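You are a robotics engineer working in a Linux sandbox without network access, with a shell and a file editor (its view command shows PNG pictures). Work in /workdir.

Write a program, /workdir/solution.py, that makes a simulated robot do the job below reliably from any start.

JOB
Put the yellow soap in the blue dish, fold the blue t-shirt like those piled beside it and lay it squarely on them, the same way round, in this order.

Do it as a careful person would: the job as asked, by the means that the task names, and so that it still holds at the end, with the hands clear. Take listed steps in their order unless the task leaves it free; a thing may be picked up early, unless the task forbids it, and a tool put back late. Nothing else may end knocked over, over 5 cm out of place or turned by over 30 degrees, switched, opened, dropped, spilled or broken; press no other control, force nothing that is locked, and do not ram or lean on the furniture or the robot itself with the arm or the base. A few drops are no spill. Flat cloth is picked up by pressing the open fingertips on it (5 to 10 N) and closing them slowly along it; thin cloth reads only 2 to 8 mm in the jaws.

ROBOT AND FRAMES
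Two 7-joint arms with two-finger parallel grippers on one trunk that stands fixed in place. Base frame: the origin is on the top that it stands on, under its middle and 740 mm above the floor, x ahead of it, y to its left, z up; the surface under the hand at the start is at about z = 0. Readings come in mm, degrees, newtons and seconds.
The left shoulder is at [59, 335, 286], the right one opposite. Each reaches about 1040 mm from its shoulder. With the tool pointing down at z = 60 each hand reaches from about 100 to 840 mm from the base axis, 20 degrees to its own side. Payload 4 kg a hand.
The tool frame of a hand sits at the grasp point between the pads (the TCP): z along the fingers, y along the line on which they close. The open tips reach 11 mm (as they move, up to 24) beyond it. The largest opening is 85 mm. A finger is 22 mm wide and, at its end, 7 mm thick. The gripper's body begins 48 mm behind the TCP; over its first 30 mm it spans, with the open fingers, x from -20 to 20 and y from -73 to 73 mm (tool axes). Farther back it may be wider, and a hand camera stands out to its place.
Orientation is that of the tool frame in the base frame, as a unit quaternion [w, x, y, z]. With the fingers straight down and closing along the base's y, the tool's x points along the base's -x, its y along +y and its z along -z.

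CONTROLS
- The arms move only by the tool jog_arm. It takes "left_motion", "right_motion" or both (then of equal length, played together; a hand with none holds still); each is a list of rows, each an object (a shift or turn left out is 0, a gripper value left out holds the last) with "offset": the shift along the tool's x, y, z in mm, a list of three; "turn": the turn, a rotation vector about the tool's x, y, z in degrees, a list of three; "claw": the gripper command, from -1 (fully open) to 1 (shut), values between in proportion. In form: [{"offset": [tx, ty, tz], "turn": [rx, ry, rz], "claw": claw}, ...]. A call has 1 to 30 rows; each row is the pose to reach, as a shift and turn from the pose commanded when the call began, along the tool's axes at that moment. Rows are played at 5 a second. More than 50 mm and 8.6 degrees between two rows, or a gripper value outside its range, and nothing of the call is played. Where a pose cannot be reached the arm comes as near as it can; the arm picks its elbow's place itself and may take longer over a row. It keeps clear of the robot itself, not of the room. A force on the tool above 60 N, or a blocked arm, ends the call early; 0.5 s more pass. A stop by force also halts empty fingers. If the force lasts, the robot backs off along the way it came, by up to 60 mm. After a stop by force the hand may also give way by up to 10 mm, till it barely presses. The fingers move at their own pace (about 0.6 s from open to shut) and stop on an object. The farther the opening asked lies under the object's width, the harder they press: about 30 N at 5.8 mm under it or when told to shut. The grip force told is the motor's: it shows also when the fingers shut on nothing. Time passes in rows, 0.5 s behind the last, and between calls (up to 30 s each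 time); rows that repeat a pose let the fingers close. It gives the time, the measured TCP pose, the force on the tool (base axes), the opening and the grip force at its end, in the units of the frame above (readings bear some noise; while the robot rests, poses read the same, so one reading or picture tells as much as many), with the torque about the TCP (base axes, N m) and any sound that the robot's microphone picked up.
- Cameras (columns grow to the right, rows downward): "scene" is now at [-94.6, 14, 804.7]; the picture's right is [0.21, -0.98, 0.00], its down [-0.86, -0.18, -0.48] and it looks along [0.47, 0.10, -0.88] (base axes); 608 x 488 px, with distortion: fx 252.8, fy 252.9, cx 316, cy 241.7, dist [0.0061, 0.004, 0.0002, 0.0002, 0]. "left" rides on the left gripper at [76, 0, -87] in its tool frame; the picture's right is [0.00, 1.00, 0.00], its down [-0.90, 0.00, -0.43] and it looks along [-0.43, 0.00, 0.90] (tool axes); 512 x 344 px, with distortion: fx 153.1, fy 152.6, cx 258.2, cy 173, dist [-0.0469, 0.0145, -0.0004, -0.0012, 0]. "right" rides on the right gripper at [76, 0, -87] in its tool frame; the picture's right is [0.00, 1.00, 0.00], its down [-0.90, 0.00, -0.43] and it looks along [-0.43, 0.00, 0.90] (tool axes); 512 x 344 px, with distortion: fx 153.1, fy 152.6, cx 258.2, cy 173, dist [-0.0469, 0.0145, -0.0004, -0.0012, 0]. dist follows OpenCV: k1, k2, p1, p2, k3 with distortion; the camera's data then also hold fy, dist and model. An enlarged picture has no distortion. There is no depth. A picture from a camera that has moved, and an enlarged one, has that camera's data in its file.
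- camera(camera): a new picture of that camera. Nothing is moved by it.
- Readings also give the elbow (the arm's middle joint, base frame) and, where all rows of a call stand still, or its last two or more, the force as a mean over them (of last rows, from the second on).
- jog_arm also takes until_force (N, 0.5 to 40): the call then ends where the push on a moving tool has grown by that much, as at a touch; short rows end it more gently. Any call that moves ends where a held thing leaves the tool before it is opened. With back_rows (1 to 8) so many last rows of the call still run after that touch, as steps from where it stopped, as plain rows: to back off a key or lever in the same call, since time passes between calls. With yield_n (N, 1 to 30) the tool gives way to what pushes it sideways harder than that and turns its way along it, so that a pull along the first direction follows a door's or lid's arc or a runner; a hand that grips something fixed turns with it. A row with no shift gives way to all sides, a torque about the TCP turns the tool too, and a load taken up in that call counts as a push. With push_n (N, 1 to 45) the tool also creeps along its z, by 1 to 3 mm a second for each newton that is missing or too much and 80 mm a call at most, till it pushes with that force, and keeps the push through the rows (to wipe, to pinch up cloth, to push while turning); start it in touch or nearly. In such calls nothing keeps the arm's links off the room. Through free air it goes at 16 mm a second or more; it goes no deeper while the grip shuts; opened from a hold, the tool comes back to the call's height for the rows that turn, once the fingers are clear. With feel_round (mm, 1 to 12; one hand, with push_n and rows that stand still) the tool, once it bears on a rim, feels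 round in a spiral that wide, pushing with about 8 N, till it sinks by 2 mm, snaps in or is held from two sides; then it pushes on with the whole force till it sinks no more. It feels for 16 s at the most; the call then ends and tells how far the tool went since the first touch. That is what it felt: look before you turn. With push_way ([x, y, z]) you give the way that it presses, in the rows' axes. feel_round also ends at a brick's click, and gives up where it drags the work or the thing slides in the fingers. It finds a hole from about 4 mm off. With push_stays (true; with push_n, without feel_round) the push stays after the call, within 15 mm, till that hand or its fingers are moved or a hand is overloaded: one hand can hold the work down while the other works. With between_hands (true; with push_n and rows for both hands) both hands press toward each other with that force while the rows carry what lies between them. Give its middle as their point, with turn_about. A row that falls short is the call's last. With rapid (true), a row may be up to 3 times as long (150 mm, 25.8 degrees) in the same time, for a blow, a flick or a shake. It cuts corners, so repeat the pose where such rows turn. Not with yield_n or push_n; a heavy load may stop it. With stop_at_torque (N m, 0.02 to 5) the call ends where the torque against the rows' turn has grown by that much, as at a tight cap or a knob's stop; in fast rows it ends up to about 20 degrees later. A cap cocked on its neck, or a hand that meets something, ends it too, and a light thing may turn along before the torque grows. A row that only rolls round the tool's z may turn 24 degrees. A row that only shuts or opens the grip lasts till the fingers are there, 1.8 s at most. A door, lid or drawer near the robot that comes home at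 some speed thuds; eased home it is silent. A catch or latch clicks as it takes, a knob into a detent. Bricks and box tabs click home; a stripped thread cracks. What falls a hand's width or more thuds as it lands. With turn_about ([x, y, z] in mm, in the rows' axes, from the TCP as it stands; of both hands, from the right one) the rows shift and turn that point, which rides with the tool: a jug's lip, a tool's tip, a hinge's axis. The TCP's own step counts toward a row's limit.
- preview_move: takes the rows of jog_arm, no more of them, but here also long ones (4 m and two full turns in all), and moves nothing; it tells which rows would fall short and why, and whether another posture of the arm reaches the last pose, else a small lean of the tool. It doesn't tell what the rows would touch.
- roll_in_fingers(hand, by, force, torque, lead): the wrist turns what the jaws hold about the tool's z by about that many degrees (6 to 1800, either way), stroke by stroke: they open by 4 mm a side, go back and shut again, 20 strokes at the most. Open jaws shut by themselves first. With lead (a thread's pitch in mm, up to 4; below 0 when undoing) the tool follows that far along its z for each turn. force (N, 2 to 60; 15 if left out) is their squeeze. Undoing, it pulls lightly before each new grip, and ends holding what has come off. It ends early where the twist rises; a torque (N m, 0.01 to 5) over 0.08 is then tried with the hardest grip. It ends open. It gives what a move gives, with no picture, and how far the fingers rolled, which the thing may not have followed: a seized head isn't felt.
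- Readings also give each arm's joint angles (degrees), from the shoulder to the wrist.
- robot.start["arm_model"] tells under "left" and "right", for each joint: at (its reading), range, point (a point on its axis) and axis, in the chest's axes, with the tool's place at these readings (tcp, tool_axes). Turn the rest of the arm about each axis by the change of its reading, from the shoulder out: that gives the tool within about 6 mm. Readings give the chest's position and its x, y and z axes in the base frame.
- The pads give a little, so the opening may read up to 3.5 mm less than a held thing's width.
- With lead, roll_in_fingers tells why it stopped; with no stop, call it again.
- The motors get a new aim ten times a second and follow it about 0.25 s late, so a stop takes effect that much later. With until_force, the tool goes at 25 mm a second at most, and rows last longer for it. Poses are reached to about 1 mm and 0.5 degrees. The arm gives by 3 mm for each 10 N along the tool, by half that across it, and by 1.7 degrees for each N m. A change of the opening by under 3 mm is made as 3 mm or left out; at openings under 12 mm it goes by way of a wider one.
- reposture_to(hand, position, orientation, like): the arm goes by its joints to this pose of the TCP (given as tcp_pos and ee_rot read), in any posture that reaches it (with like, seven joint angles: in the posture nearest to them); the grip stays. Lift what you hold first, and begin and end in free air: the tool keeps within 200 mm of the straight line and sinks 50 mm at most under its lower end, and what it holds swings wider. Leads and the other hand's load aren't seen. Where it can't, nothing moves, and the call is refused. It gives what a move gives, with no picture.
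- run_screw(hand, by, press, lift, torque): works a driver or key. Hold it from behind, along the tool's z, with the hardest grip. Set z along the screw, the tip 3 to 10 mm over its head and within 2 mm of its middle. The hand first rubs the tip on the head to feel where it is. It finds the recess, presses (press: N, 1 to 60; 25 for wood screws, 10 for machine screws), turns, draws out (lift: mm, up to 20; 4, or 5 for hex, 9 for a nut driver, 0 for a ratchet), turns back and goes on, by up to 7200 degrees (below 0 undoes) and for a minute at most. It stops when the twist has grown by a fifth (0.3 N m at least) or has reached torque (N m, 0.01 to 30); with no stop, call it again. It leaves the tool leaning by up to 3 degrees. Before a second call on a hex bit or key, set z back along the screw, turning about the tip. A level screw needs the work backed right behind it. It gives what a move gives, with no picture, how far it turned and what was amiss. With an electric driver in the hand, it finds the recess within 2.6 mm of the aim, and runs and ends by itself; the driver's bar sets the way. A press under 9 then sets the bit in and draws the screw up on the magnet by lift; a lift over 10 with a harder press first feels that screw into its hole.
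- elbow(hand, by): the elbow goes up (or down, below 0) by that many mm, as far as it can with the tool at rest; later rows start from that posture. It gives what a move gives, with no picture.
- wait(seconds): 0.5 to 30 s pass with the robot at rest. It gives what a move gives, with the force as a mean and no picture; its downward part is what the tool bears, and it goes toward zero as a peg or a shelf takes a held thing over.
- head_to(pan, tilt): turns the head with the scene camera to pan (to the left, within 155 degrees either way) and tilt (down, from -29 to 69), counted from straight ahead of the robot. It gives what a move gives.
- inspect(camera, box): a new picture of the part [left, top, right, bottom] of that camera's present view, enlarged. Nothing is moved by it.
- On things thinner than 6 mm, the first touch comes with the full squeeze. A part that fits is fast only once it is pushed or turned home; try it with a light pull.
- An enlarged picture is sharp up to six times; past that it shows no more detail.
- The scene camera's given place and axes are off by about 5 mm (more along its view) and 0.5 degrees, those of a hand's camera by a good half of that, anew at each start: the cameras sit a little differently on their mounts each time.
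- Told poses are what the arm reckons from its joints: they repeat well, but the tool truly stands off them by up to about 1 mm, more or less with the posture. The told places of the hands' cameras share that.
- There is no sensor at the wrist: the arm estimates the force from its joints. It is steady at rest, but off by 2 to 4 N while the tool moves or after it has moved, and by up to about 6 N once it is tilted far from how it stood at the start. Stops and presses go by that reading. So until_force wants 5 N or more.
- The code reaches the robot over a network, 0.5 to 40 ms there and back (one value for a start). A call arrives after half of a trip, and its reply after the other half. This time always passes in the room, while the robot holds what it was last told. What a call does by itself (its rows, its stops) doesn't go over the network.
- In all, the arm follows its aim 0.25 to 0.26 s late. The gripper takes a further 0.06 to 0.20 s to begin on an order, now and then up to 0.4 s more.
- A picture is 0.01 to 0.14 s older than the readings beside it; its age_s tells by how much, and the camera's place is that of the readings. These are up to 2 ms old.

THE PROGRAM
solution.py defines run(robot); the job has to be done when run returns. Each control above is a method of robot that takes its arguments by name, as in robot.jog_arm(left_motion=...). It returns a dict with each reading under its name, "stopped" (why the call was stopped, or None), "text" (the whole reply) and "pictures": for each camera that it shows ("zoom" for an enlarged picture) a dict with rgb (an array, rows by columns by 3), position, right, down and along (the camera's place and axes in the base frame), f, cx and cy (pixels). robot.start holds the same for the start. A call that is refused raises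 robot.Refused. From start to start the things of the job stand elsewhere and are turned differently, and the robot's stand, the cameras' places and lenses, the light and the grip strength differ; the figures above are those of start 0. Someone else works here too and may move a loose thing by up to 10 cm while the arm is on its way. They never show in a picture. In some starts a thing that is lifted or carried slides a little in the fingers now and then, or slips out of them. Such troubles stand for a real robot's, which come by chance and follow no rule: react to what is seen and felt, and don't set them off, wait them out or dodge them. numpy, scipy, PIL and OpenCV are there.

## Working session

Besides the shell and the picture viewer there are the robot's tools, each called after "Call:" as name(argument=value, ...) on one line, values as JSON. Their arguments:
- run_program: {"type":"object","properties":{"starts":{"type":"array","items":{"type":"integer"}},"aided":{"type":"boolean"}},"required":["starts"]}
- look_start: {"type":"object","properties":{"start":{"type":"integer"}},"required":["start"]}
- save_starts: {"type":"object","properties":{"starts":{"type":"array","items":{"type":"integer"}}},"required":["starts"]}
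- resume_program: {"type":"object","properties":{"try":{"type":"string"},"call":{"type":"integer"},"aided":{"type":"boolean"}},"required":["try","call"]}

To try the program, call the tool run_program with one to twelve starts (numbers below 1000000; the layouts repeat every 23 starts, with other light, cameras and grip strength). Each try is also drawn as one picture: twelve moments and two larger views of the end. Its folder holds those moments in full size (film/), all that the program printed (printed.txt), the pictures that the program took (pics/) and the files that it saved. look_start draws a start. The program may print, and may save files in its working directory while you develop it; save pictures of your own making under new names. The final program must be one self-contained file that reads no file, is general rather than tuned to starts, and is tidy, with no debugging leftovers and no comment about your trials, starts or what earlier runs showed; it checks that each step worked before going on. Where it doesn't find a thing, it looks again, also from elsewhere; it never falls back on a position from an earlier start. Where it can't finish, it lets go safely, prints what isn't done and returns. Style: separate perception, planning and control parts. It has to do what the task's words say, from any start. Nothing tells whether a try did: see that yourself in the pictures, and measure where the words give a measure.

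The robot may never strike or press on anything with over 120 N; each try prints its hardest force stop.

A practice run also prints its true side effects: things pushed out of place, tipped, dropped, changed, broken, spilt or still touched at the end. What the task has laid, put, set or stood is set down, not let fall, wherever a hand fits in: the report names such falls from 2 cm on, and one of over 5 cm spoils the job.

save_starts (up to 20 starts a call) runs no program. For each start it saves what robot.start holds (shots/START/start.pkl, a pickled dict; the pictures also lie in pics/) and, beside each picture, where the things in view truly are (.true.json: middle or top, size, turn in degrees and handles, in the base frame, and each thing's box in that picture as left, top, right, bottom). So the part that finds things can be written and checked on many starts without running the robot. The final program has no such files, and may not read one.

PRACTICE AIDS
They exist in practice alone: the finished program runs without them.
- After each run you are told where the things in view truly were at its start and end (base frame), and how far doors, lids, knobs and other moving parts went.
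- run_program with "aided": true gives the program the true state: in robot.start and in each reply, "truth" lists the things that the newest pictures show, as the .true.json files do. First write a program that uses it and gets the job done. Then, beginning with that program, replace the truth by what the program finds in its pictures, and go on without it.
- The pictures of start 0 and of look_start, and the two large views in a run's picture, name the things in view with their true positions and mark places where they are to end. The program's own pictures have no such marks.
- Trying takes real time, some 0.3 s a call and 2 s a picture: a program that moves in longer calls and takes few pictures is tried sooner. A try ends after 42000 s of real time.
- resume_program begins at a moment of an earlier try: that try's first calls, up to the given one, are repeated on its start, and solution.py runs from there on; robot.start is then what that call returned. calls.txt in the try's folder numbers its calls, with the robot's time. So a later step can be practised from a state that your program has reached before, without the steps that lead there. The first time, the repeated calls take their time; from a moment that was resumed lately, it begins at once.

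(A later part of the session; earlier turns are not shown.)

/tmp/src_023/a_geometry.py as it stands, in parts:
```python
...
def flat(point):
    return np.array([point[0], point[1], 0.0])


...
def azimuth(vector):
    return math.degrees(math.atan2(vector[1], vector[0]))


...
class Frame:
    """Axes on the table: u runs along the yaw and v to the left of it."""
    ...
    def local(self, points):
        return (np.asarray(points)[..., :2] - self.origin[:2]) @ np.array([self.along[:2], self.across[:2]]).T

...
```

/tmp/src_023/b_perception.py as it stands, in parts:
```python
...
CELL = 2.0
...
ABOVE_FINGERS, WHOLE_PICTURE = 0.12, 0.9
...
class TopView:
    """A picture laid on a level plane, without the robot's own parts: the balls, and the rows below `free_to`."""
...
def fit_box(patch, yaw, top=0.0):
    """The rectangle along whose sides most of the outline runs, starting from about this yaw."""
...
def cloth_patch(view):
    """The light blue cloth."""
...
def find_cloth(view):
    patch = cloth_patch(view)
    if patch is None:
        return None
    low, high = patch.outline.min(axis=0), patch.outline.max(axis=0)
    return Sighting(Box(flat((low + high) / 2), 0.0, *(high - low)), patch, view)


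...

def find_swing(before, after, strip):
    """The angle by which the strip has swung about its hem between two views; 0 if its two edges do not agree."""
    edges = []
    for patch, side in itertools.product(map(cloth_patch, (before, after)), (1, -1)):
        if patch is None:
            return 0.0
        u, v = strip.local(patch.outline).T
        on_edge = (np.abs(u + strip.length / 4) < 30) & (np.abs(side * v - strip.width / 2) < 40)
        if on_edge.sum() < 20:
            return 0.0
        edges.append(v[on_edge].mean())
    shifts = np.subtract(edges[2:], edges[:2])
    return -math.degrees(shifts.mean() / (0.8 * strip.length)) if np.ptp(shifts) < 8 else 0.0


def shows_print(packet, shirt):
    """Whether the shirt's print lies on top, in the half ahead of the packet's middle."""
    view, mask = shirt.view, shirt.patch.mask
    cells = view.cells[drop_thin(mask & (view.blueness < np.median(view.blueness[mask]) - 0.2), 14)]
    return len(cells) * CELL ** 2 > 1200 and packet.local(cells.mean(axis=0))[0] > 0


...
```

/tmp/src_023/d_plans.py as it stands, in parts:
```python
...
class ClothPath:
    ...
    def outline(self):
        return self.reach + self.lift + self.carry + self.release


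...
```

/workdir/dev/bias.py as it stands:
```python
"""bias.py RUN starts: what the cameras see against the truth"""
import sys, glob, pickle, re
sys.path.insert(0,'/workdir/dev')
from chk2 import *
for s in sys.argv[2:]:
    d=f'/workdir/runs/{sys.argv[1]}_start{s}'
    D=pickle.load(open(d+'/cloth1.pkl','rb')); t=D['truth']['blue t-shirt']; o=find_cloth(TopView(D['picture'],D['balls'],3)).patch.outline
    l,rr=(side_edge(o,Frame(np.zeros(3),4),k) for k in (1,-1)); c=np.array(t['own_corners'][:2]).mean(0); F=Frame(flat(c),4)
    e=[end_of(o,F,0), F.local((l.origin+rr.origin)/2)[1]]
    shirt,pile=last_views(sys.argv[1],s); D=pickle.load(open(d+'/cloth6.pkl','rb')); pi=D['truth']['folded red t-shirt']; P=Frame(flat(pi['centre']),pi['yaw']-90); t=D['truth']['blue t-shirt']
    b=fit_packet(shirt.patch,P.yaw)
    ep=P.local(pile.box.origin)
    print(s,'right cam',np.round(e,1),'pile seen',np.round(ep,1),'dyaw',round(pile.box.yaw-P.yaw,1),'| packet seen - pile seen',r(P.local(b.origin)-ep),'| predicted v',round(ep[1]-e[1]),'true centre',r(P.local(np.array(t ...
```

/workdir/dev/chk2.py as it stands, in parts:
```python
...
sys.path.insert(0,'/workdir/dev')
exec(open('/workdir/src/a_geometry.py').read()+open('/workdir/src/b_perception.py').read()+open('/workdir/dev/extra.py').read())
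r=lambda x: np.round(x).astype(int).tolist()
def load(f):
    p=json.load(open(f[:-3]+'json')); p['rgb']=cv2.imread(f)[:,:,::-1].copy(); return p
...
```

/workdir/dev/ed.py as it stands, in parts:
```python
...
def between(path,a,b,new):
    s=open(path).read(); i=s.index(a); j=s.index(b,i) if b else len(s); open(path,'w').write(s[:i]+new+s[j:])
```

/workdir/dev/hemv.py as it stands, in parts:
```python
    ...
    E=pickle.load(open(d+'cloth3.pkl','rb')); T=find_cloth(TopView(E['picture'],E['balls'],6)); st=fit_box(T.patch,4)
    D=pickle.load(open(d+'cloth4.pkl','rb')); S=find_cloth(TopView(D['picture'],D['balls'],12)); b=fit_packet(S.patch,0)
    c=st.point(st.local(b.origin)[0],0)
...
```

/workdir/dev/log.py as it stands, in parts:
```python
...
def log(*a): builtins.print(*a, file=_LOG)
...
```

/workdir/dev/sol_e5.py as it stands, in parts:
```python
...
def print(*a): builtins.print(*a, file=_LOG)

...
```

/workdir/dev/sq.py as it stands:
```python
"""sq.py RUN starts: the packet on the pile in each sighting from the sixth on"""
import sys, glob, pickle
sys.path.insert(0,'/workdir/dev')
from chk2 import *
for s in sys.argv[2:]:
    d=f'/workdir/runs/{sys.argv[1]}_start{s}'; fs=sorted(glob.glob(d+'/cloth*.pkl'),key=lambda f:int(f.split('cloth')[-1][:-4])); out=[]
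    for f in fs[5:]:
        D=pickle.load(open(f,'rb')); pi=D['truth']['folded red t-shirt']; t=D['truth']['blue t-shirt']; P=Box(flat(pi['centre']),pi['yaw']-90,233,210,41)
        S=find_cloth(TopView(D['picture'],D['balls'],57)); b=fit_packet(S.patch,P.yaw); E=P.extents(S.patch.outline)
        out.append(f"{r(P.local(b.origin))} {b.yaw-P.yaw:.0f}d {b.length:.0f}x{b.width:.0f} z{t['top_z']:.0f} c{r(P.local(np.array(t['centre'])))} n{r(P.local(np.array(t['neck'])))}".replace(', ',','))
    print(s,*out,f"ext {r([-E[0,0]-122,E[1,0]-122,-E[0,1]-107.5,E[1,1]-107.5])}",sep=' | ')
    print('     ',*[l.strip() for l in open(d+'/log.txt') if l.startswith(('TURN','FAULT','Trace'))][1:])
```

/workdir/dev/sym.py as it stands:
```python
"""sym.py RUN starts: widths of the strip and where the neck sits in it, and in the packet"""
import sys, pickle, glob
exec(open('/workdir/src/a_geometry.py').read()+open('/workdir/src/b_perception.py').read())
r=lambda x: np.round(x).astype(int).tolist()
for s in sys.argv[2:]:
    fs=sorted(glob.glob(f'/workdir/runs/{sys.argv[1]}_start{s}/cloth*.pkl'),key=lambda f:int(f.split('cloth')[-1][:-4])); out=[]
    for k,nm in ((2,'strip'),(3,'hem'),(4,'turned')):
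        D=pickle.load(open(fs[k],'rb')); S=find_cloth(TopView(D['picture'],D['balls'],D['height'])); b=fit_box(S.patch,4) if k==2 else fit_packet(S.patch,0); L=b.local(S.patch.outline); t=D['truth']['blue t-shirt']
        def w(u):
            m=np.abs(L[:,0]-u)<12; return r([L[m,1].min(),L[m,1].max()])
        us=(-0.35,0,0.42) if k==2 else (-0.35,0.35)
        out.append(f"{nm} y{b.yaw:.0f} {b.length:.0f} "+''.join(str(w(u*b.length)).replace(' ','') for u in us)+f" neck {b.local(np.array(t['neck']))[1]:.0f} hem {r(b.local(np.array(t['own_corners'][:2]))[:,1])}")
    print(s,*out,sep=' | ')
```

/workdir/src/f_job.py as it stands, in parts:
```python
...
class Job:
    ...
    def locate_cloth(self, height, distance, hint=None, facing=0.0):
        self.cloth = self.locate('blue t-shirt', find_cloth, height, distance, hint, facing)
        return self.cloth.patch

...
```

```bash
cd /workdir; S="24 26 27 28 29 31 32 33 38 39 41 42"; for s in $S; do echo "$s: $(grep -E 'CAL|SWING|FAULT|Traceback' runs/023_start$s/log.txt | tr '\n' ' ') $(cat runs/023_start$s/printed.txt)"; done; python dev/chk2.py 023 $S; python dev/sq.py 023 $S | grep -v '^ *$'; python dev/bias.py 023 $S | cut -c1-40; python dev/sym.py 023 $S; python dev/cl.py 023 4 380 170 -1 $S
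```

```text
24: CAL {'left': [1.3, -0.8, -0.0]} SWING -0.0 neck shift 0.0  
26: CAL {'left': [0.5, 1.6, 0.0]} SWING -0.3 neck shift 2.3  
27: CAL {'left': [1.0, 0.2, -0.0]} SWING -1.1 neck shift 8.5  
28: CAL {'left': [-3.2, -2.5, 0.0]} SWING -0.36 neck shift 2.8  
29: CAL {'left': [0.1, -5.0, -0.0]} SWING 0.0 neck shift -0.0  
31: CAL {'left': [2.1, 1.3, 0.0]} SWING -1.88 neck shift 14.6  
32: CAL {'left': [1.0, 0.5, 0.0]} SWING -1.85 neck shift 14.4  
33: CAL {'left': [1.2, 0.9, -0.0]} SWING 0.61 neck shift -4.8  
38: CAL {'left': [0.2, -4.6, 0.0]} SWING -0.83 neck shift 6.5  
39: CAL {'left': [0.9, -0.9, 0.0]} SWING 0.0 neck shift -0.0  
41: CAL {'left': [0.2, -5.3, 0.0]} SWING 0.77 neck shift -6.0  
42: CAL {'left': [1.5, 2.9, -0.0]} SWING -0.76 neck shift 5.9  
24 pile [233, 215] low [0, -1] high [13, 6] size [13, 8] fit [236, 212] [5, 2] yaw -1 stick 7 None
26 pile [237, 213] low [-7, -7] high [6, 1] size [13, 8] fit [236, 210] [4, 1] yaw -1 stick 7 None
27 pile [241, 218] low [-7, -7] high [5, 10] size [12, 16] fit [241, 220] [4, 6] yaw -2 stick 10 None
28 pile [235, 216] low [-12, -5] high [16, 13] size [28, 17] fit [249, 222] [17, 12] yaw -1 stick 6 None
29 pile [238, 213] low [-8, -19] high [7, -4] size [15, 15] fit [240, 212] [6, 3] yaw 5 stick 6 None
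31 pile [241, 220] low [-7, -14] high [8, 1] size [15, 15] fit [245, 221] [7, 7] yaw 3 stick 9 None
32 pile [236, 214] low [-8, -4] high [13, 8] size [21, 12] fit [248, 211] [14, 1] yaw 1 stick 10 None
33 pile [236, 214] low [-6, -1] high [6, 3] size [12, 4] fit [240, 206] [5, -5] yaw 2 stick 10 None
38 pile [239, 215] low [-6, 2] high [3, 1] size [9, -1] fit [239, 206] [4, -5] yaw 0 stick 5 None
39 pile [241, 217] low [-5, -8] high [1, 6] size [6, 13] fit [237, 215] [0, 3] yaw 1 stick 8 None
41 pile [237, 215] low [-7, -7] high [8, -3] size [15, 4] fit [241, 206] [9, -4] yaw 3 stick 7 None
42 pile [236, 217] low [-11, 2] high [13, 6] size [23, 4] fit [250, 216] [17, 4] yaw 0 stick 3 None
24 | [14,2] -2d 236x212 z81 c[15,1] n[-108,2] | ext [-7, 11, 2, 6]
26 | [4,-5] -2d 236x210 z80 c[12,-1] n[-113,14] | ext [5, 2, 7, -1]
27 | [3,3] -3d 241x220 z80 c[7,0] n[-116,10] | ext [7, 4, 7, 13]
28 | [8,6] -3d 249x222 z85 c[13,4] n[-117,21] | ext [7, 13, 1, 17]
29 | [6,-5] 4d 240x212 z83 c[14,-7] n[-118,-21] | ext [2, 6, 15, -4]
31 | [4,-1] 2d 245x221 z78 c[8,-1] n[-121,-8] | ext [4, 7, 16, 3]
32 | [7,0] 1d 248x211 z85 c[13,-1] n[-126,-4] | ext [1, 12, 3, 8]
33 | [3,0] 1d 240x206 z84 c[13,-2] n[-119,-15] | ext [2, 2, -2, 5]
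38 | [2,-3] -2d 239x206 z81 c[9,-1] n[-118,1] | ext [3, 2, 0, -1]
39 | [1,0] 0d 237x215 z82 c[6,0] n[-118,-2] | ext [4, 0, 7, 8]
41 | [3,-3] 3d 241x206 z91 c[7,0] n[-117,-13] | ext [2, 4, 5, -3]
42 | [3,6] 0d 250x216 z83 c[7,2] n[-127,7] | ext [7, 8, -2, 9]
24 right cam [ 2.8 -2.6] pile seen [2.9 
26 right cam [-0.2 -1.5] pile seen [ 0.6
27 right cam [0.7 1.1] pile seen [-1.3  
28 right cam [-0.9  1.7] pile seen [-2.7
29 right cam [2.1 1.9] pile seen [-2.6  
31 right cam [ 4.9 -0.9] pile seen [3.6 
32 right cam [ 5. -2.] pile seen [3.1 1.
33 right cam [0.8 0.6] pile seen [0.9 2.
38 right cam [-0.7 -0.7] pile seen [-4.2
39 right cam [-0.8 -0.6] pile seen [-2.1
41 right cam [-0.7  0.5] pile seen [-3.5
42 right cam [1.6 4.7] pile seen [1.7 1.
24 | strip y4 484 [-103,103][-105,104][-103,101] neck 10 hem [28, -29] | hem y4 240 [-101,100][-104,103] neck 9 hem [31, -39] | turned y-4 237 [-101,102][-99,96] neck -4 hem [-25, 36]
26 | strip y3 485 [-102,104][-103,101][-102,100] neck 1 hem [27, -27] | hem y2 240 [-99,101][-102,101] neck -5 hem [26, -37] | turned y-3 239 [-100,100][-101,94] neck 6 hem [-25, 28]
27 | strip y2 488 [-104,107][-104,101][-98,98] neck 4 hem [18, -23] | hem y2 240 [-101,106][-104,106] neck 2 hem [20, -31] | turned y-5 242 [-105,104][-103,98] neck -1 hem [-19, 25]
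28 | strip y2 484 [-100,101][-102,101][-102,101] neck -6 hem [28, -21] | hem y1 241 [-99,98][-101,103] neck -8 hem [28, -28] | turned y-4 238 [-101,102][-96,94] neck 6 hem [-30, 19]
29 | strip y3 485 [-105,105][-104,104][-101,98] neck 8 hem [28, -25] | hem y4 239 [-100,101][-106,106] neck 7 hem [24, -30] | turned y-4 239 [-104,105][-100,97] neck -8 hem [-25, 26]
31 | strip y4 493 [-106,107][-109,107][-106,106] neck 7 hem [32, -32] | hem y3 243 [-105,105][-109,109] neck 6 hem [37, -36] | turned y-7 240 [-105,106][-100,97] neck -3 hem [-31, 28]
32 | strip y3 486 [-105,104][-102,101][-101,101] neck 9 hem [25, -27] | hem y1 237 [-102,103][-101,103] neck 8 hem [34, -29] | turned y-4 239 [-99,100][-99,96] neck -4 hem [-27, 24]
33 | strip y5 486 [-103,102][-102,102][-101,99] neck 7 hem [26, -29] | hem y5 243 [-102,103][-103,104] neck 6 hem [30, -34] | turned y-4 242 [-100,102][-98,96] neck -6 hem [-30, 30]
38 | strip y4 485 [-97,99][-100,99][-100,99] neck 5 hem [25, -28] | hem y2 241 [-99,100][-102,103] neck 3 hem [23, -35] | turned y-5 240 [-102,102][-97,95] neck -1 hem [-20, 31]
39 | strip y7 484 [-103,106][-104,101][-103,102] neck 10 hem [25, -32] | hem y6 243 [-105,104][-104,102] neck 9 hem [22, -44] | turned y-4 243 [-103,102][-101,102] neck -8 hem [-21, 41]
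41 | strip y5 482 [-98,99][-100,98][-101,102] neck 8 hem [25, -31] | hem y6 240 [-95,100][-102,101] neck 5 hem [27, -30] | turned y-3 240 [-100,101][-99,93] neck -5 hem [-28, 29]
42 | strip y4 483 [-103,104][-104,104][-102,102] neck 2 hem [32, -30] | hem y1 238 [-100,100][-105,107] neck -0 hem [31, -33] | turned y-3 236 [-103,104][-98,97] neck -4 hem [-34, 26]
```

View /workdir/dev/m.png

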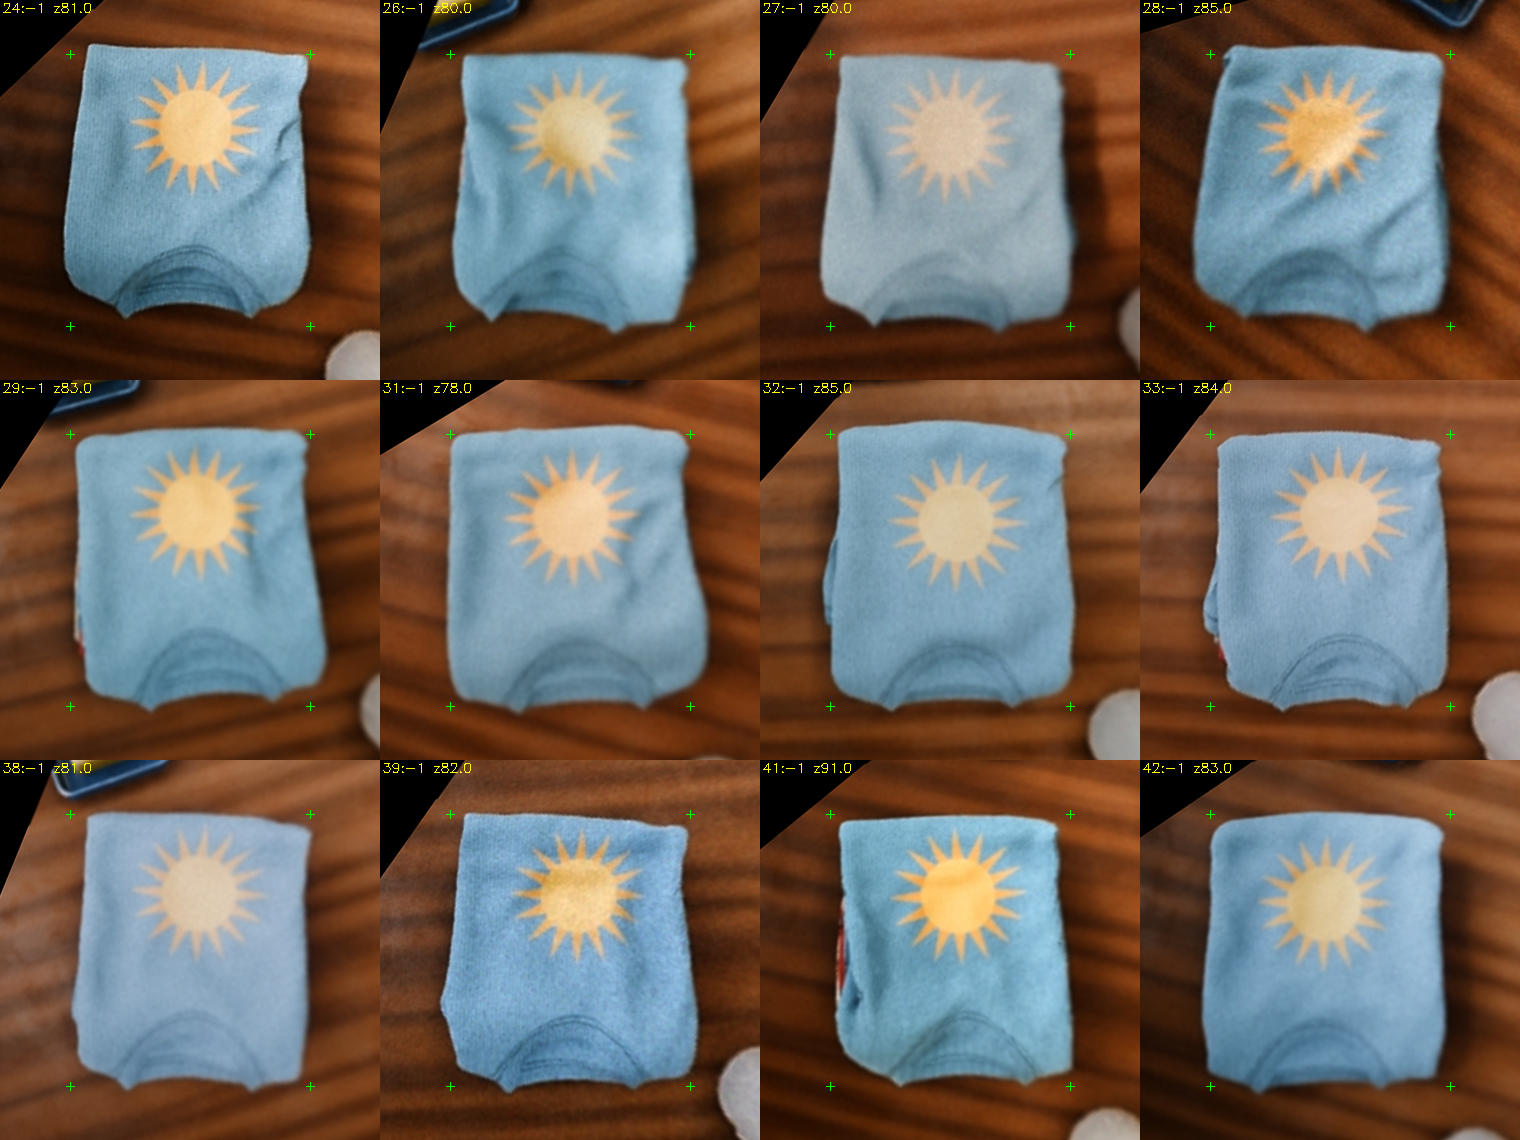

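```bash
cd /workdir; python dev/hemv.py 023:24 023:29 023:39; cat > dev/swd.py <<'E'
import sys, glob, pickle
sys.path.insert(0,'/workdir/dev')
from chk2 import *
ims=[]
for a in sys.argv[1:]:
    run,s=a.split(':'); d=f'/workdir/runs/{run}_start{s}/'
    E=pickle.load(open(d+'cloth3.pkl','rb')); strip=fit_box(find_cloth(TopView(E['picture'],E['balls'],6)).patch,4)
    fs=[f for f in sorted(glob.glob(d+'pics/*scene.png')) if '/000_' not in f]; out=[]
    for f in fs:
        V=TopView(load(f),[],8,WHOLE_PICTURE); p=cloth_patch(V)
        im=np.dstack([V.blue,V.green,V.red]).clip(0,255).astype(np.uint8).copy()
        if p:
            u,v=strip.local(p.outline).T
            for q in ((p.outline-V.corner)/CELL).astype(int): im[q[1],q[0]]=(0,255,0)
            for side in (1,-1):
                on=(np.abs(u + strip.length / 4) < 30) & (np.abs(side * v - strip.width / 2) < 40); out.append((int(on.sum()),round(float(v[on].mean()),1) if on.any() else None))
                for q in ((p.outline[on]-V.corner)/CELL).astype(int): im[q[1],q[0]]=(0,0,255)
        ims.append(cv2.resize(im[180:400,320:560],None,fx=2,fy=2,interpolation=cv2.INTER_NEAREST))
    print(a,out)
cv2.imwrite('/workdir/dev/m.png',np.vstack([np.hstack(ims[i::2]) for i in (0,1)]))
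E
python dev/swd.py 023:24 023:29 023:39
```

```text
023:24 neck moved [50.  1.] hem moved -1 packet v 2 dyaw -0.1 strip yaw 3.6
023:29 neck moved [48. -1.] hem moved -5 packet v 1 dyaw 0.8 strip yaw 3.2
023:39 neck moved [52.  4.] hem moved -2 packet v 3 dyaw -1.1 strip yaw 6.9
023:24 [(30, 105.7), (30, -105.3), (29, 104.4), (30, -104.1)]
023:29 [(30, 108.3), (30, -100.9), (30, 103.7), (30, -97.4)]
023:39 [(30, 110.0), (29, -104.0), (30, 109.6), (30, -90.3)]
```

View /workdir/dev/m.png

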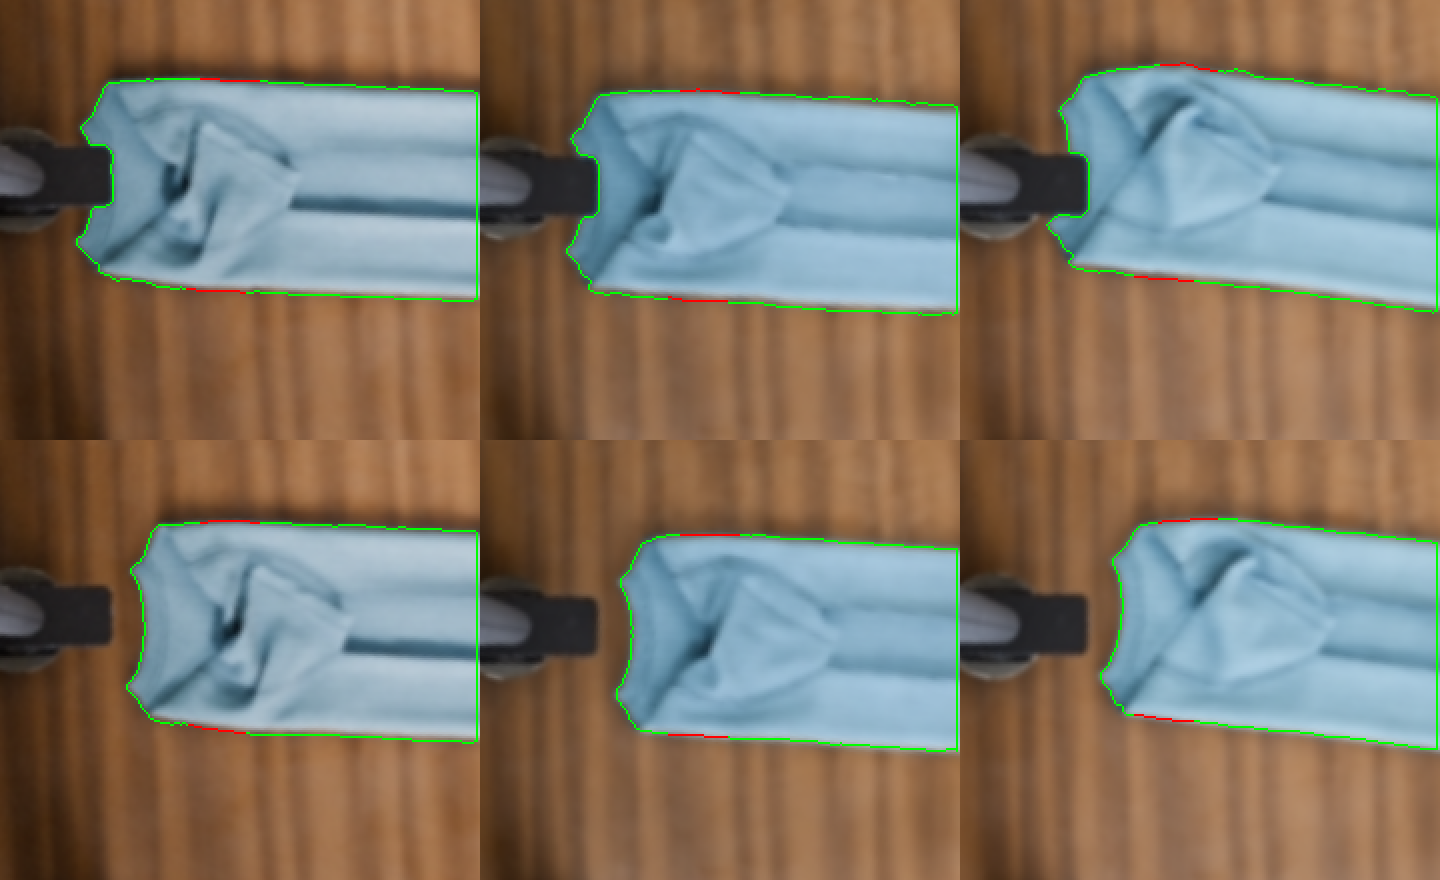

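```bash
cd /workdir; cat > dev/swt.py <<'E'
import sys, glob, pickle
sys.path.insert(0,'/workdir/dev')
from chk2 import *
rows=[]
for d in sorted(glob.glob('/workdir/runs/02[23]_start*')):
    d+='/'; E=pickle.load(open(d+'cloth3.pkl','rb')); strip=fit_box(find_cloth(TopView(E['picture'],E['balls'],6)).patch,4)
    D=pickle.load(open(d+'cloth4.pkl','rb')); n0,n1=(strip.local(np.array(X['truth']['blue t-shirt']['neck'])) for X in (E,D))
    P=[cloth_patch(TopView(load(f),[],8,WHOLE_PICTURE)) for f in sorted(glob.glob(d+'pics/*scene.png')) if '/000_' not in f]
    out=[]
    for lo,hi in ((60,140),(80,160),(100,200),(70,240)):
        e=[]
        for p in P:
            u,v=strip.local(p.outline).T; u=u-u.min()
            for side in (1,-1): e.append(v[(u>lo)&(u<hi)&(np.abs(side*v-strip.width/2)<40)].mean())
        sh=np.subtract(e[2:],e[:2]); out+= [sh.mean()*445/(strip.length-38-(lo+hi)/2),np.ptp(sh)]
    rows.append([n1[1]-n0[1]]+out); print(d[-12:],np.round(rows[-1],1))
R=np.array(rows); print([ (np.round(np.std(R[:,k]-R[:,0]),1),np.round(np.mean(R[:,k]-R[:,0]),1),np.round(np.polyfit(R[:,k],R[:,0],1)[0],2),np.round(R[:,k+1].max(),1)) for k in (1,3,5,7)])
E
python dev/swt.py
```

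```text
/022_start0/ [-6.  -5.6  0.9 -5.2  1.  -4.4  0.2 -4.5  0.1]
022_start10/ [-8.5 -7.8  0.1 -7.6  0.  -8.   0.6 -8.   0.2]
022_start11/ [18.  19.6  0.9 20.   0.6 20.   0.6 20.2  0.6]
022_start12/ [4.6 0.9 4.9 1.1 4.9 1.6 5.1 1.7 4.8]
022_start13/ [-13.4 -14.1   0.7 -14.    1.  -14.    1.4 -13.9   1.2]
022_start14/ [2.9 5.3 0.6 5.4 0.4 5.6 0.3 6.  0.6]
022_start16/ [3.4 4.7 0.5 4.3 0.8 4.3 1.6 4.2 1.6]
022_start17/ [0.4 0.9 0.7 1.3 1.5 1.5 2.2 1.3 1.8]
/022_start2/ [-4.4 -4.   1.4 -3.9  1.2 -4.1  1.1 -3.9  1.3]
/022_start5/ [2.6 4.4 1.  4.8 1.1 5.5 0.8 5.2 0.8]
/022_start7/ [ 0.4 -0.   0.4 -0.1  0.6  0.1  0.8 -0.1  0.3]
/022_start8/ [8.3 9.2 0.1 9.4 0.4 9.4 0.5 9.4 0.3]
023_start24/ [ 0.8 -0.3  0.5 -0.3  0.7 -0.1  0.2 -0.7  0.4]
023_start26/ [-1.9  0.5  0.1  0.8  0.2  1.1  0.1  0.9  0. ]
023_start27/ [5.1 5.5 0.  5.9 0.7 6.7 0.7 6.9 0.3]
023_start28/ [4.1 1.9 3.8 1.9 4.  2.  4.  1.4 3.6]
023_start29/ [-0.7 -2.   5.7 -2.1  6.2 -2.2  6.9 -2.1  7.2]
023_start31/ [14.3 14.4  1.3 14.3  1.7 14.3  1.8 14.5  1.6]
023_start32/ [13.5 14.9  0.4 15.1  0.5 14.7  0.2 14.7  0.3]
023_start33/ [-7.2 -6.6  0.8 -6.4  0.7 -6.3  0.9 -6.3  0.8]
023_start38/ [3.6 4.5 0.9 4.7 1.2 5.  0.9 5.1 1.1]
023_start39/ [3.8 4.1 7.6 4.2 8.2 5.  8.4 4.6 7.5]
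023_start41/ [-10.2  -7.4   1.5  -7.1   1.3  -7.4   0.1  -7.6   0.3]
023_start42/ [6.8 4.3 0.8 4.5 0.8 4.8 0.7 4.8 0.4]
[(np.float64(1.6), np.float64(0.3), np.float64(0.97), np.float64(7.6)), (np.float64(1.6), np.float64(0.4), np.float64(0.97), np.float64(8.2)), (np.float64(1.6), np.float64(0.6), np.float64(0.96), np.float64(8.4)), (np.float64(1.7), np.float64(0.6), np.float64(0.95), np.float64(7.5))]
```

```bash
cd /workdir; python - <<'E'
import sys; sys.path.insert(0,'/workdir/dev')
from ed import *
between('/workdir/src/b_perception.py','def find_swing','def shows_print','''def find_swing(before, after, strip):
    """The angle by which the strip has swung about its hem between two views; 0 if its two edges do not agree.

    The edges are compared a quarter of the length from the collar, which is two thirds of it from the hands.
    """
    edges = []
    for patch, side in itertools.product(map(cloth_patch, (before, after)), (1, -1)):
        if patch is None:
            return 0.0
        u, v = strip.local(patch.outline).T
        on_edge = (np.abs(u - u.min() - strip.length / 4) < 45) & (np.abs(side * v - strip.width / 2) < 40)
        if on_edge.sum() < 30:
            return 0.0
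        edges.append(v[on_edge].mean())
    shifts = np.subtract(edges[2:], edges[:2])
    return -math.degrees(shifts.mean() / (strip.length * 2 / 3)) if np.ptp(shifts) < 14 else 0.0


''')
E
cat > dev/swt2.py <<'E'
import sys, glob, pickle
sys.path.insert(0,'/workdir/dev')
from chk2 import *
out=[]
for d in sorted(glob.glob('/workdir/runs/02[23]_start*')):
    d+='/'; E=pickle.load(open(d+'cloth3.pkl','rb')); strip=fit_box(find_cloth(TopView(E['picture'],E['balls'],6)).patch,4)
    D=pickle.load(open(d+'cloth4.pkl','rb')); n0,n1=(strip.local(np.array(X['truth']['blue t-shirt']['neck'])) for X in (E,D))
    V=[TopView(load(f),[],8,WHOLE_PICTURE) for f in sorted(glob.glob(d+'pics/*scene.png')) if '/000_' not in f]
    out.append((round(float(n1[1]-n0[1])),round(-math.radians(find_swing(*V,strip))*445)))
print(out)
E
python dev/swt2.py; python dev/land.py 023 | cut -c1-170; grep -v "jog\|rep t" runs/023_start27/log.txt | cut -c1-120 | head -20; sed -n 20,50p runs/023_start27/log.txt | cut -c1-170
```

```text
[(-6, -5), (-9, -8), (18, 20), (5, 1), (-13, -14), (3, 6), (3, 4), (0, 1), (-4, -4), (3, 5), (0, 0), (8, 9), (1, 0), (-2, 1), (5, 6), (4, 2), (-1, -2), (14, 15), (13, 15), (-7, -6), (4, 5), (4, 4), (-10, -7), (7, 5)]
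023_26 pile [265, 534] yaw -22 | off [4, -5] dyaw  -2 LW 236 210 z 80 neck [-113, 14] | neck on table 6 W 200 z 39 | R 28/34 28/14 28/30
023_38 pile [268, 560] yaw -20 | off [2, -3] dyaw  -2 LW 239 206 z 81 neck [-118, 1] | neck on table -1 W 198 z 33 | R 34/36 30/14 28/30
023_29 pile [268, 514] yaw -15 | off [6, -5] dyaw   4 LW 240 212 z 83 neck [-118, -21] | neck on table -8 W 205 z 35 | R 26/30 28/14 28/30
023_27 pile [231, 537] yaw  -8 | off [3, 3] dyaw  -3 LW 241 220 z 80 neck [-116, 10] | neck on table -1 W 206 z 35 | R 28/42 28/14 30/28
023_39 pile [227, 518] yaw  -6 | off [1, 0] dyaw   0 LW 237 215 z 82 neck [-118, -2] | neck on table -8 W 203 z 36 | R 26/66 28/14 30/30
023_32 pile [249, 512] yaw  -4 | off [7, 0] dyaw   1 LW 248 211 z 85 neck [-126, -4] | neck on table -4 W 200 z 39 | R 28/42 28/14 32/28
023_33 pile [210, 531] yaw   1 | off [3, 0] dyaw   1 LW 240 206 z 84 neck [-119, -15] | neck on table -6 W 200 z 34 | R 30/70 28/14 34/22
023_24 pile [230, 545] yaw   8 | off [14, 2] dyaw  -2 LW 236 212 z 81 neck [-108, 2] | neck on table -4 W 202 z 35 | R 36/36 32/12 42/14
023_41 pile [238, 541] yaw  11 | off [3, -3] dyaw   3 LW 241 206 z 91 neck [-117, -13] | neck on table -5 W 199 z 35 | R 36/30 32/8 38/2
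023_31 pile [261, 531] yaw  14 | off [4, -1] dyaw   2 LW 245 221 z 78 neck [-121, -8] | neck on table -3 W 204 z 39 | R 30/12 32/6 42/2
023_42 pile [249, 544] yaw  15 | off [3, 6] dyaw   0 LW 250 216 z 83 neck [-127, 7] | neck on table -4 W 203 z 32 | R 32/12 34/6 42/-2
023_28 pile [248, 542] yaw  32 | off [8, 6] dyaw  -3 LW 249 222 z 85 neck [-117, 21] | neck on table 6 W 198 z 39 | R 28/-2 34/-8 40/-24
SEEN pile [230, 539] [-9, 236, 215] truth {'centre': [231, 537, 31], 'size': [215, 244, 21], 'yaw': 82, 'tilt': 0, 'foot
CAL {'left': [1.0, 0.2, -0.0]}
SEEN dish [495, 569] [90, 126, 92] truth {'centre': [495, 570, 11], 'size': [120, 90, 22], 'yaw': 90, 'tilt': 0, 'foot_t
SEEN soap [400, 341] [5, 76, 46] truth {'centre': [401, 341, 15], 'size': [45, 75, 30], 'yaw': 95, 'tilt': 0, 'foot_top_
SEEN dish [495, 570] [90, 124, 92] truth {'centre': [495, 570, 11], 'size': [120, 90, 22], 'yaw': 90, 'tilt': 0, 'foot_t
SEEN soap [409, 353] [5, 76, 46] truth {'centre': [410, 352, 15], 'size': [45, 75, 30], 'yaw': 96, 'tilt': 0, 'foot_top_
SEEN dish [494, 569] [90, 126, 92] truth {'centre': [495, 570, 11], 'size': [120, 90, 22], 'yaw': 90, 'tilt': 0, 'foot_t
SEEN blue t-shirt [315, 62] [0, 514, 556] truth {'centre': [301, 69, 2], 'corners': [[155, 334, 3], [193, -213, 3], [573
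SEEN blue t-shirt [319, 89] [0, 506, 390] truth {'centre': [305, 40, 4], 'corners': [[166, 277, 2], [95, -98, 4], [570, 
SEEN blue t-shirt [320, 8] [0, 504, 214] truth {'centre': [307, 10, 6], 'corners': [[92, 108, 10], [99, -95, 12], [570, 
HEM ([585, 92, 38], [163, 77, 48]) ([591, -52, 38], [168, -67, 48])
SWING -1.1 neck shift 8.5
HEM ([585, 92, 38], [166, 85, 48]) ([591, -52, 38], [166, -59, 48])
SEEN blue t-shirt [240, 17] [0, 248, 218] truth {'centre': [251, 16, 11], 'corners': [[122, 97, 21], [125, -76, 12], [36
SEEN blue t-shirt [433, 100] [0, 250, 222] truth {'centre': [423, 98, 11], 'corners': [[315, 10, 10], [544, 5, 10], [559
SEEN pile [229, 539] [-9, 237, 214] truth {'centre': [231, 537, 31], 'size': [215, 244, 21], 'yaw': 82, 'tilt': 0, 'foot
SEEN blue t-shirt [232, 544] [0, 268, 246] truth {'centre': [238, 536, 55], 'corners': [[107, 458, 53], [318, 425, 54], 
22 jog t=73.2 real=290 L[445, 542, 142] F[0, 0, 1] w=85.0 g=0.0 E363 
23 rep t=77.9 real=306 L[446, 542, 141] F[0, 0, -1] w=85.0 g=0.1 E214 
SEEN dish [495, 569] [90, 126, 92] truth {'centre': [495, 570, 11], 'size': [120, 90, 22], 'yaw': 90, 'tilt': 0, 'foot_top_z': [0, 22]}
25 jog t=80.4 real=316 L[341, 344, 138] F[2, 1, -1] w=85.0 g=0.0 E150 
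26 rep t=81.3 real=320 L[342, 343, 139] F[1, 1, 0] w=85.0 g=0.1 E150 
SEEN soap [400, 341] [5, 76, 46] truth {'centre': [401, 341, 15], 'size': [45, 75, 30], 'yaw': 95, 'tilt': 0, 'foot_top_z': [0, 30]}
28 jog t=82.8 real=326 L[341, 336, 123] F[1, 2, 1] w=85.0 g=0.0 E168 
29 jog t=83.7 real=328 L[339, 336, 88] F[1, 2, 1] w=85.0 g=0.1 E204 
31 jog t=84.9 real=334 L[399, 341, 68] F[2, 1, 1] w=70.6 g=0.1 E256 
32 jog t=87.7 real=342 L[399, 341, 27] F[0, 1, 2] w=70.6 g=0.0 E295 until_force 
33 jog t=89.0 real=348 L[399, 341, 27] F[1, 1, 2] w=45.2 g=39.9 E295 
34 jog t=90.4 real=356 L[423, 378, 73] F[1, 0, -1] w=0.0 g=3.5 E259 stopped in row 5 (left hand): the held thing left the tool; the commanded pose is now the measured one
35 jog t=91.9 real=361 L[423, 378, 73] F[1, -1, 0] w=54.2 g=0.1 E259 
36 jog t=92.8 real=364 L[422, 378, 120] F[0, -1, 0] w=54.2 g=0.0 E220 
37 jog t=95.6 real=372 L[445, 542, 141] F[1, 0, 0] w=85.0 g=0.1 E211 
SEEN dish [495, 570] [90, 124, 92] truth {'centre': [495, 570, 11], 'size': [120, 90, 22], 'yaw': 90, 'tilt': 0, 'foot_top_z': [0, 22]}
39 jog t=98.1 real=382 L[342, 339, 139] F[0, 1, 0] w=85.0 g=0.0 E150 
SEEN soap [409, 353] [5, 76, 46] truth {'centre': [410, 352, 15], 'size': [45, 75, 30], 'yaw': 96, 'tilt': 0, 'foot_top_z': [0, 30]}
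41 jog t=99.6 real=387 L[351, 348, 123] F[0, 1, 1] w=85.0 g=0.1 E172 
42 jog t=100.5 real=390 L[347, 348, 88] F[1, 1, 1] w=85.0 g=0.0 E208 
44 jog t=101.7 real=395 L[410, 352, 69] F[2, 1, 1] w=70.6 g=0.0 E258 
45 jog t=104.5 real=405 L[409, 352, 27] F[1, 1, 2] w=70.6 g=0.0 E297 until_force 
46 jog t=106.3 real=413 L[409, 352, 27] F[0, 1, 2] w=44.9 g=40.5 E297 
47 jog t=109.6 real=429 L[494, 489, 74] F[1, 0, 0] w=44.9 g=40.6 E296 
49 jog t=111.4 real=440 L[494, 570, 59] F[2, 0, 0] w=44.9 g=40.3 E302 
50 jog t=114.3 real=456 L[495, 570, 32] F[0, 0, 1] w=44.9 g=40.4 E316 until_force stopped in row 12 (left hand): the force on the tool changed by as much as was asked; th
51 jog t=115.5 real=460 L[495, 570, 31] F[1, 1, 1] w=53.8 g=0.1 E316 
52 jog t=116.4 real=465 L[494, 570, 120] F[0, 0, 0] w=53.8 g=0.0 E275 
53 jog t=119.8 real=476 L[444, 542, 141] F[2, 1, 0] w=85.0 g=0.1 E213 
SEEN dish [494, 569] [90, 126, 92] truth {'centre': [495, 570, 11], 'size': [120, 90, 22], 'yaw': 90, 'tilt': 0, 'foot_top_z': [0, 22]}
55 jog t=124.2 real=493 L[315, 136, 456] F[0, 1, 1] w=85.0 g=0.1 E79 
```

```bash
cd /workdir; cat > dev/slv.py <<'E'
import sys, glob, pickle, re
sys.path.insert(0,'/workdir/dev')
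from chk2 import *
rows=[]
for d in sorted(glob.glob('/workdir/runs/02[0-3]_start*')):
    T=[pickle.load(open(d+f'/cloth{k}.pkl','rb')) for k in (1,2,3,4,5,6)]; t=[X['truth']['blue t-shirt'] for X in T]
    L=open(d+'/log.txt').read().split('\n'); P=[i for i,l in enumerate(L) if 'push_n' in l]
    def hand(l,h):
        m=re.search(h+r'\[(.*?)\] F\[.*?\] w=(\S+) g=(\S+)',l); return np.array(eval(m[1])),float(m[2])
    if int(d.split('start')[-1])%23==7: continue
    i=P[0]; j=next(k for k in range(i+1,i+5) if 'w=4' in L[k] and hand(L[k],'L')[1]>30)-1
    c0=np.array(t[0]['own_corners'][2]); g0,_=hand(L[i-1],'L'); g1,w=hand(L[j],'L')
    F=Frame(flat(t[1]['neck']),azimuth(np.array(t[1]['own_corners'][0])-t[1]['own_corners'][3])+azimuth(np.array([483,0.]))-azimuth(np.array([483-96,182-277.])))
    rows.append((t[1]['top_z'],f"{d[-11:]:>12} z {[int(x['top_z']) for x in t[1:]]} grip-corner {r(g0-c0)[:2]} w {hand(L[i],'L')[1]} {w} yaw {F.yaw:.0f} hand {r(F.local(g1))} cuff {r(F.local(np.array(t[1]['own_corners'][2])))} z{t[1]['own_corners'][2][2]:.0f}"))
for _,l in sorted(rows): print(l)
E
python dev/slv.py
```

```text
Traceback (most recent call last):
  File "/workdir/dev/slv.py", line 11, in <module>
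    i=P[0]; j=next(k for k in range(i+1,i+5) if 'w=4' in L[k] and hand(L[k],'L')[1]>30)-1
              ~~~~^^^^^^^^^^^^^^^^^^^^^^^^^^^^^^^^^^^^^^^^^^^^^^^^^^^^^^^^^^^^^^^^^^^^^
StopIteration
```

```bash
cd /workdir; sed -i "s/j=next(k for k in range(i+1,i+5) if 'w=4' in L\[k\] and hand(L\[k\],'L')\[1\]>30)-1/j=next(k for k in range(i+1,i+5) if hand(L[k],'L')[1]>30)-1/" dev/slv.py; python dev/slv.py
```

```text
 /021_start0 z [18, 43, 40, 38, 86] grip-corner [40, 20] w 4.0 3.6 yaw 2 hand [118, 15] cuff [91, 46] z14
 020_start19 z [18, 24, 36, 38, 88] grip-corner [41, 18] w 3.2 3.2 yaw 4 hand [127, 21] cuff [101, 56] z12
 022_start17 z [18, 24, 35, 34, 82] grip-corner [36, 23] w 4.6 4.2 yaw 3 hand [117, 28] cuff [101, 80] z11
 020_start15 z [19, 32, 34, 32, 85] grip-corner [42, 28] w 3.9 3.9 yaw 3 hand [125, 26] cuff [100, 71] z13
 023_start29 z [20, 31, 36, 35, 83] grip-corner [41, 23] w 4.4 3.6 yaw 3 hand [120, 23] cuff [94, 59] z11
 020_start12 z [21, 24, 37, 36, 80] grip-corner [34, 24] w 3.5 3.5 yaw 4 hand [116, 22] cuff [100, 63] z17
 021_start10 z [21, 36, 38, 36, 80] grip-corner [41, 20] w 2.7 2.3 yaw 3 hand [121, 17] cuff [93, 43] z15
 022_start16 z [21, 28, 34, 35, 84] grip-corner [41, 19] w 2.9 2.9 yaw 3 hand [121, 18] cuff [96, 49] z17
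 020_start18 z [22, 23, 33, 32, 81] grip-corner [33, 27] w 4.9 4.3 yaw 4 hand [119, 23] cuff [100, 62] z17
 022_start12 z [22, 25, 39, 39, 81] grip-corner [34, 27] w 4.9 4.3 yaw 4 hand [119, 31] cuff [104, 70] z17
 021_start13 z [23, 26, 34, 33, 77] grip-corner [38, 20] w 4.0 3.6 yaw 3 hand [119, 28] cuff [98, 58] z14
 /022_start2 z [24, 31, 32, 31, 77] grip-corner [39, 17] w 3.2 3.2 yaw 3 hand [118, 19] cuff [94, 42] z10
 020_start17 z [24, 23, 32, 33, 80] grip-corner [37, 23] w 4.6 4.6 yaw 3 hand [115, 23] cuff [99, 59] z11
 023_start28 z [25, 22, 38, 39, 85] grip-corner [39, 24] w 4.8 4.8 yaw 4 hand [121, 24] cuff [102, 66] z15
 /020_start1 z [26, 26, 31, 31, 74] grip-corner [42, 22] w 4.4 4.0 yaw 2 hand [119, 17] cuff [90, 47] z11
 /021_start8 z [27, 31, 38, 40, 85] grip-corner [40, 26] w 5.3 4.8 yaw 4 hand [123, 23] cuff [121, 79] z23
 021_start17 z [27, 31, 38, 37, 79] grip-corner [38, 25] w 5.3 3.0 yaw 3 hand [115, 19] cuff [87, 43] z12
 023_start42 z [27, 35, 33, 32, 83] grip-corner [43, 22] w 4.5 3.5 yaw 3 hand [120, 22] cuff [90, 48] z16
 023_start33 z [28, 25, 35, 34, 84] grip-corner [36, 18] w 3.6 3.6 yaw 4 hand [118, 26] cuff [94, 53] z12
 023_start41 z [28, 30, 35, 35, 91] grip-corner [36, 21] w 4.8 4.3 yaw 4 hand [121, 32] cuff [93, 57] z10
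 023_start27 z [29, 27, 36, 35, 80] grip-corner [38, 22] w 3.9 3.5 yaw 3 hand [117, 21] cuff [91, 50] z12
 023_start31 z [29, 28, 33, 39, 78] grip-corner [41, 13] w 5.2 4.5 yaw 4 hand [121, 19] cuff [98, 49] z10
 023_start32 z [29, 28, 40, 39, 85] grip-corner [40, 19] w 3.6 2.4 yaw 4 hand [124, 21] cuff [92, 44] z10
 021_start11 z [30, 28, 34, 33, 83] grip-corner [42, 21] w 5.2 2.8 yaw 3 hand [121, 18] cuff [93, 53] z13
 023_start24 z [30, 35, 35, 35, 81] grip-corner [40, 18] w 3.1 2.8 yaw 4 hand [125, 18] cuff [97, 45] z12
 020_start16 z [31, 30, 34, 35, 88] grip-corner [41, 19] w 2.9 2.9 yaw 3 hand [120, 16] cuff [88, 37] z12
 022_start13 z [31, 32, 40, 40, 81] grip-corner [38, 21] w 4.8 4.0 yaw 3 hand [119, 29] cuff [93, 56] z11
 /020_start3 z [32, 34, 36, 36, 78] grip-corner [41, 16] w 2.4 2.4 yaw 3 hand [123, 23] cuff [95, 45] z12
 021_start14 z [32, 31, 36, 35, 81] grip-corner [39, 17] w 4.0 3.7 yaw 3 hand [121, 20] cuff [92, 43] z8
 022_start11 z [32, 28, 35, 37, 79] grip-corner [41, 21] w 4.0 3.6 yaw 3 hand [121, 24] cuff [94, 58] z11
 020_start10 z [33, 37, 35, 34, 79] grip-corner [41, 20] w 2.7 2.3 yaw 2 hand [122, 18] cuff [89, 41] z12
 022_start10 z [33, 31, 34, 34, 88] grip-corner [42, 21] w 4.4 2.3 yaw 3 hand [121, 20] cuff [94, 45] z14
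 /021_start2 z [34, 26, 35, 34, 80] grip-corner [38, 17] w 4.3 4.1 yaw 3 hand [116, 14] cuff [91, 40] z11
 /022_start0 z [34, 37, 34, 35, 85] grip-corner [39, 20] w 4.0 3.6 yaw 4 hand [120, 27] cuff [94, 56] z8
 021_start16 z [34, 32, 34, 38, 82] grip-corner [41, 20] w 2.9 2.9 yaw 3 hand [121, 16] cuff [86, 36] z12
 021_start19 z [34, 33, 36, 35, 85] grip-corner [43, 18] w 3.2 3.2 yaw 4 hand [126, 18] cuff [91, 42] z9
 023_start39 z [34, 30, 38, 36, 82] grip-corner [36, 19] w 3.6 3.2 yaw 4 hand [121, 22] cuff [102, 54] z11
 /021_start5 z [35, 36, 39, 36, 79] grip-corner [36, 21] w 3.6 3.6 yaw 3 hand [114, 15] cuff [85, 41] z10
 /022_start8 z [35, 32, 39, 41, 86] grip-corner [39, 24] w 4.8 4.1 yaw 4 hand [123, 29] cuff [101, 69] z9
 022_start14 z [35, 35, 36, 35, 81] grip-corner [39, 17] w 4.0 3.7 yaw 4 hand [122, 23] cuff [93, 47] z5
 023_start38 z [35, 34, 35, 33, 81] grip-corner [37, 20] w 4.0 4.0 yaw 5 hand [125, 27] cuff [97, 54] z9
 /020_start4 z [36, 34, 40, 39, 77] grip-corner [38, 17] w 4.1 3.7 yaw 4 hand [125, 22] cuff [99, 51] z12
 /020_start5 z [37, 31, 35, 34, 82] grip-corner [35, 19] w 4.0 3.6 yaw 3 hand [113, 15] cuff [85, 43] z8
 /021_start6 z [37, 37, 34, 34, 77] grip-corner [38, 23] w 4.4 4.0 yaw 3 hand [117, 20] cuff [89, 49] z8
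 /022_start5 z [37, 38, 35, 35, 82] grip-corner [38, 21] w 3.6 3.6 yaw 3 hand [116, 20] cuff [86, 50] z7
 023_start26 z [40, 34, 40, 39, 80] grip-corner [36, 19] w 4.9 3.8 yaw 4 hand [120, 26] cuff [93, 52] z9
```

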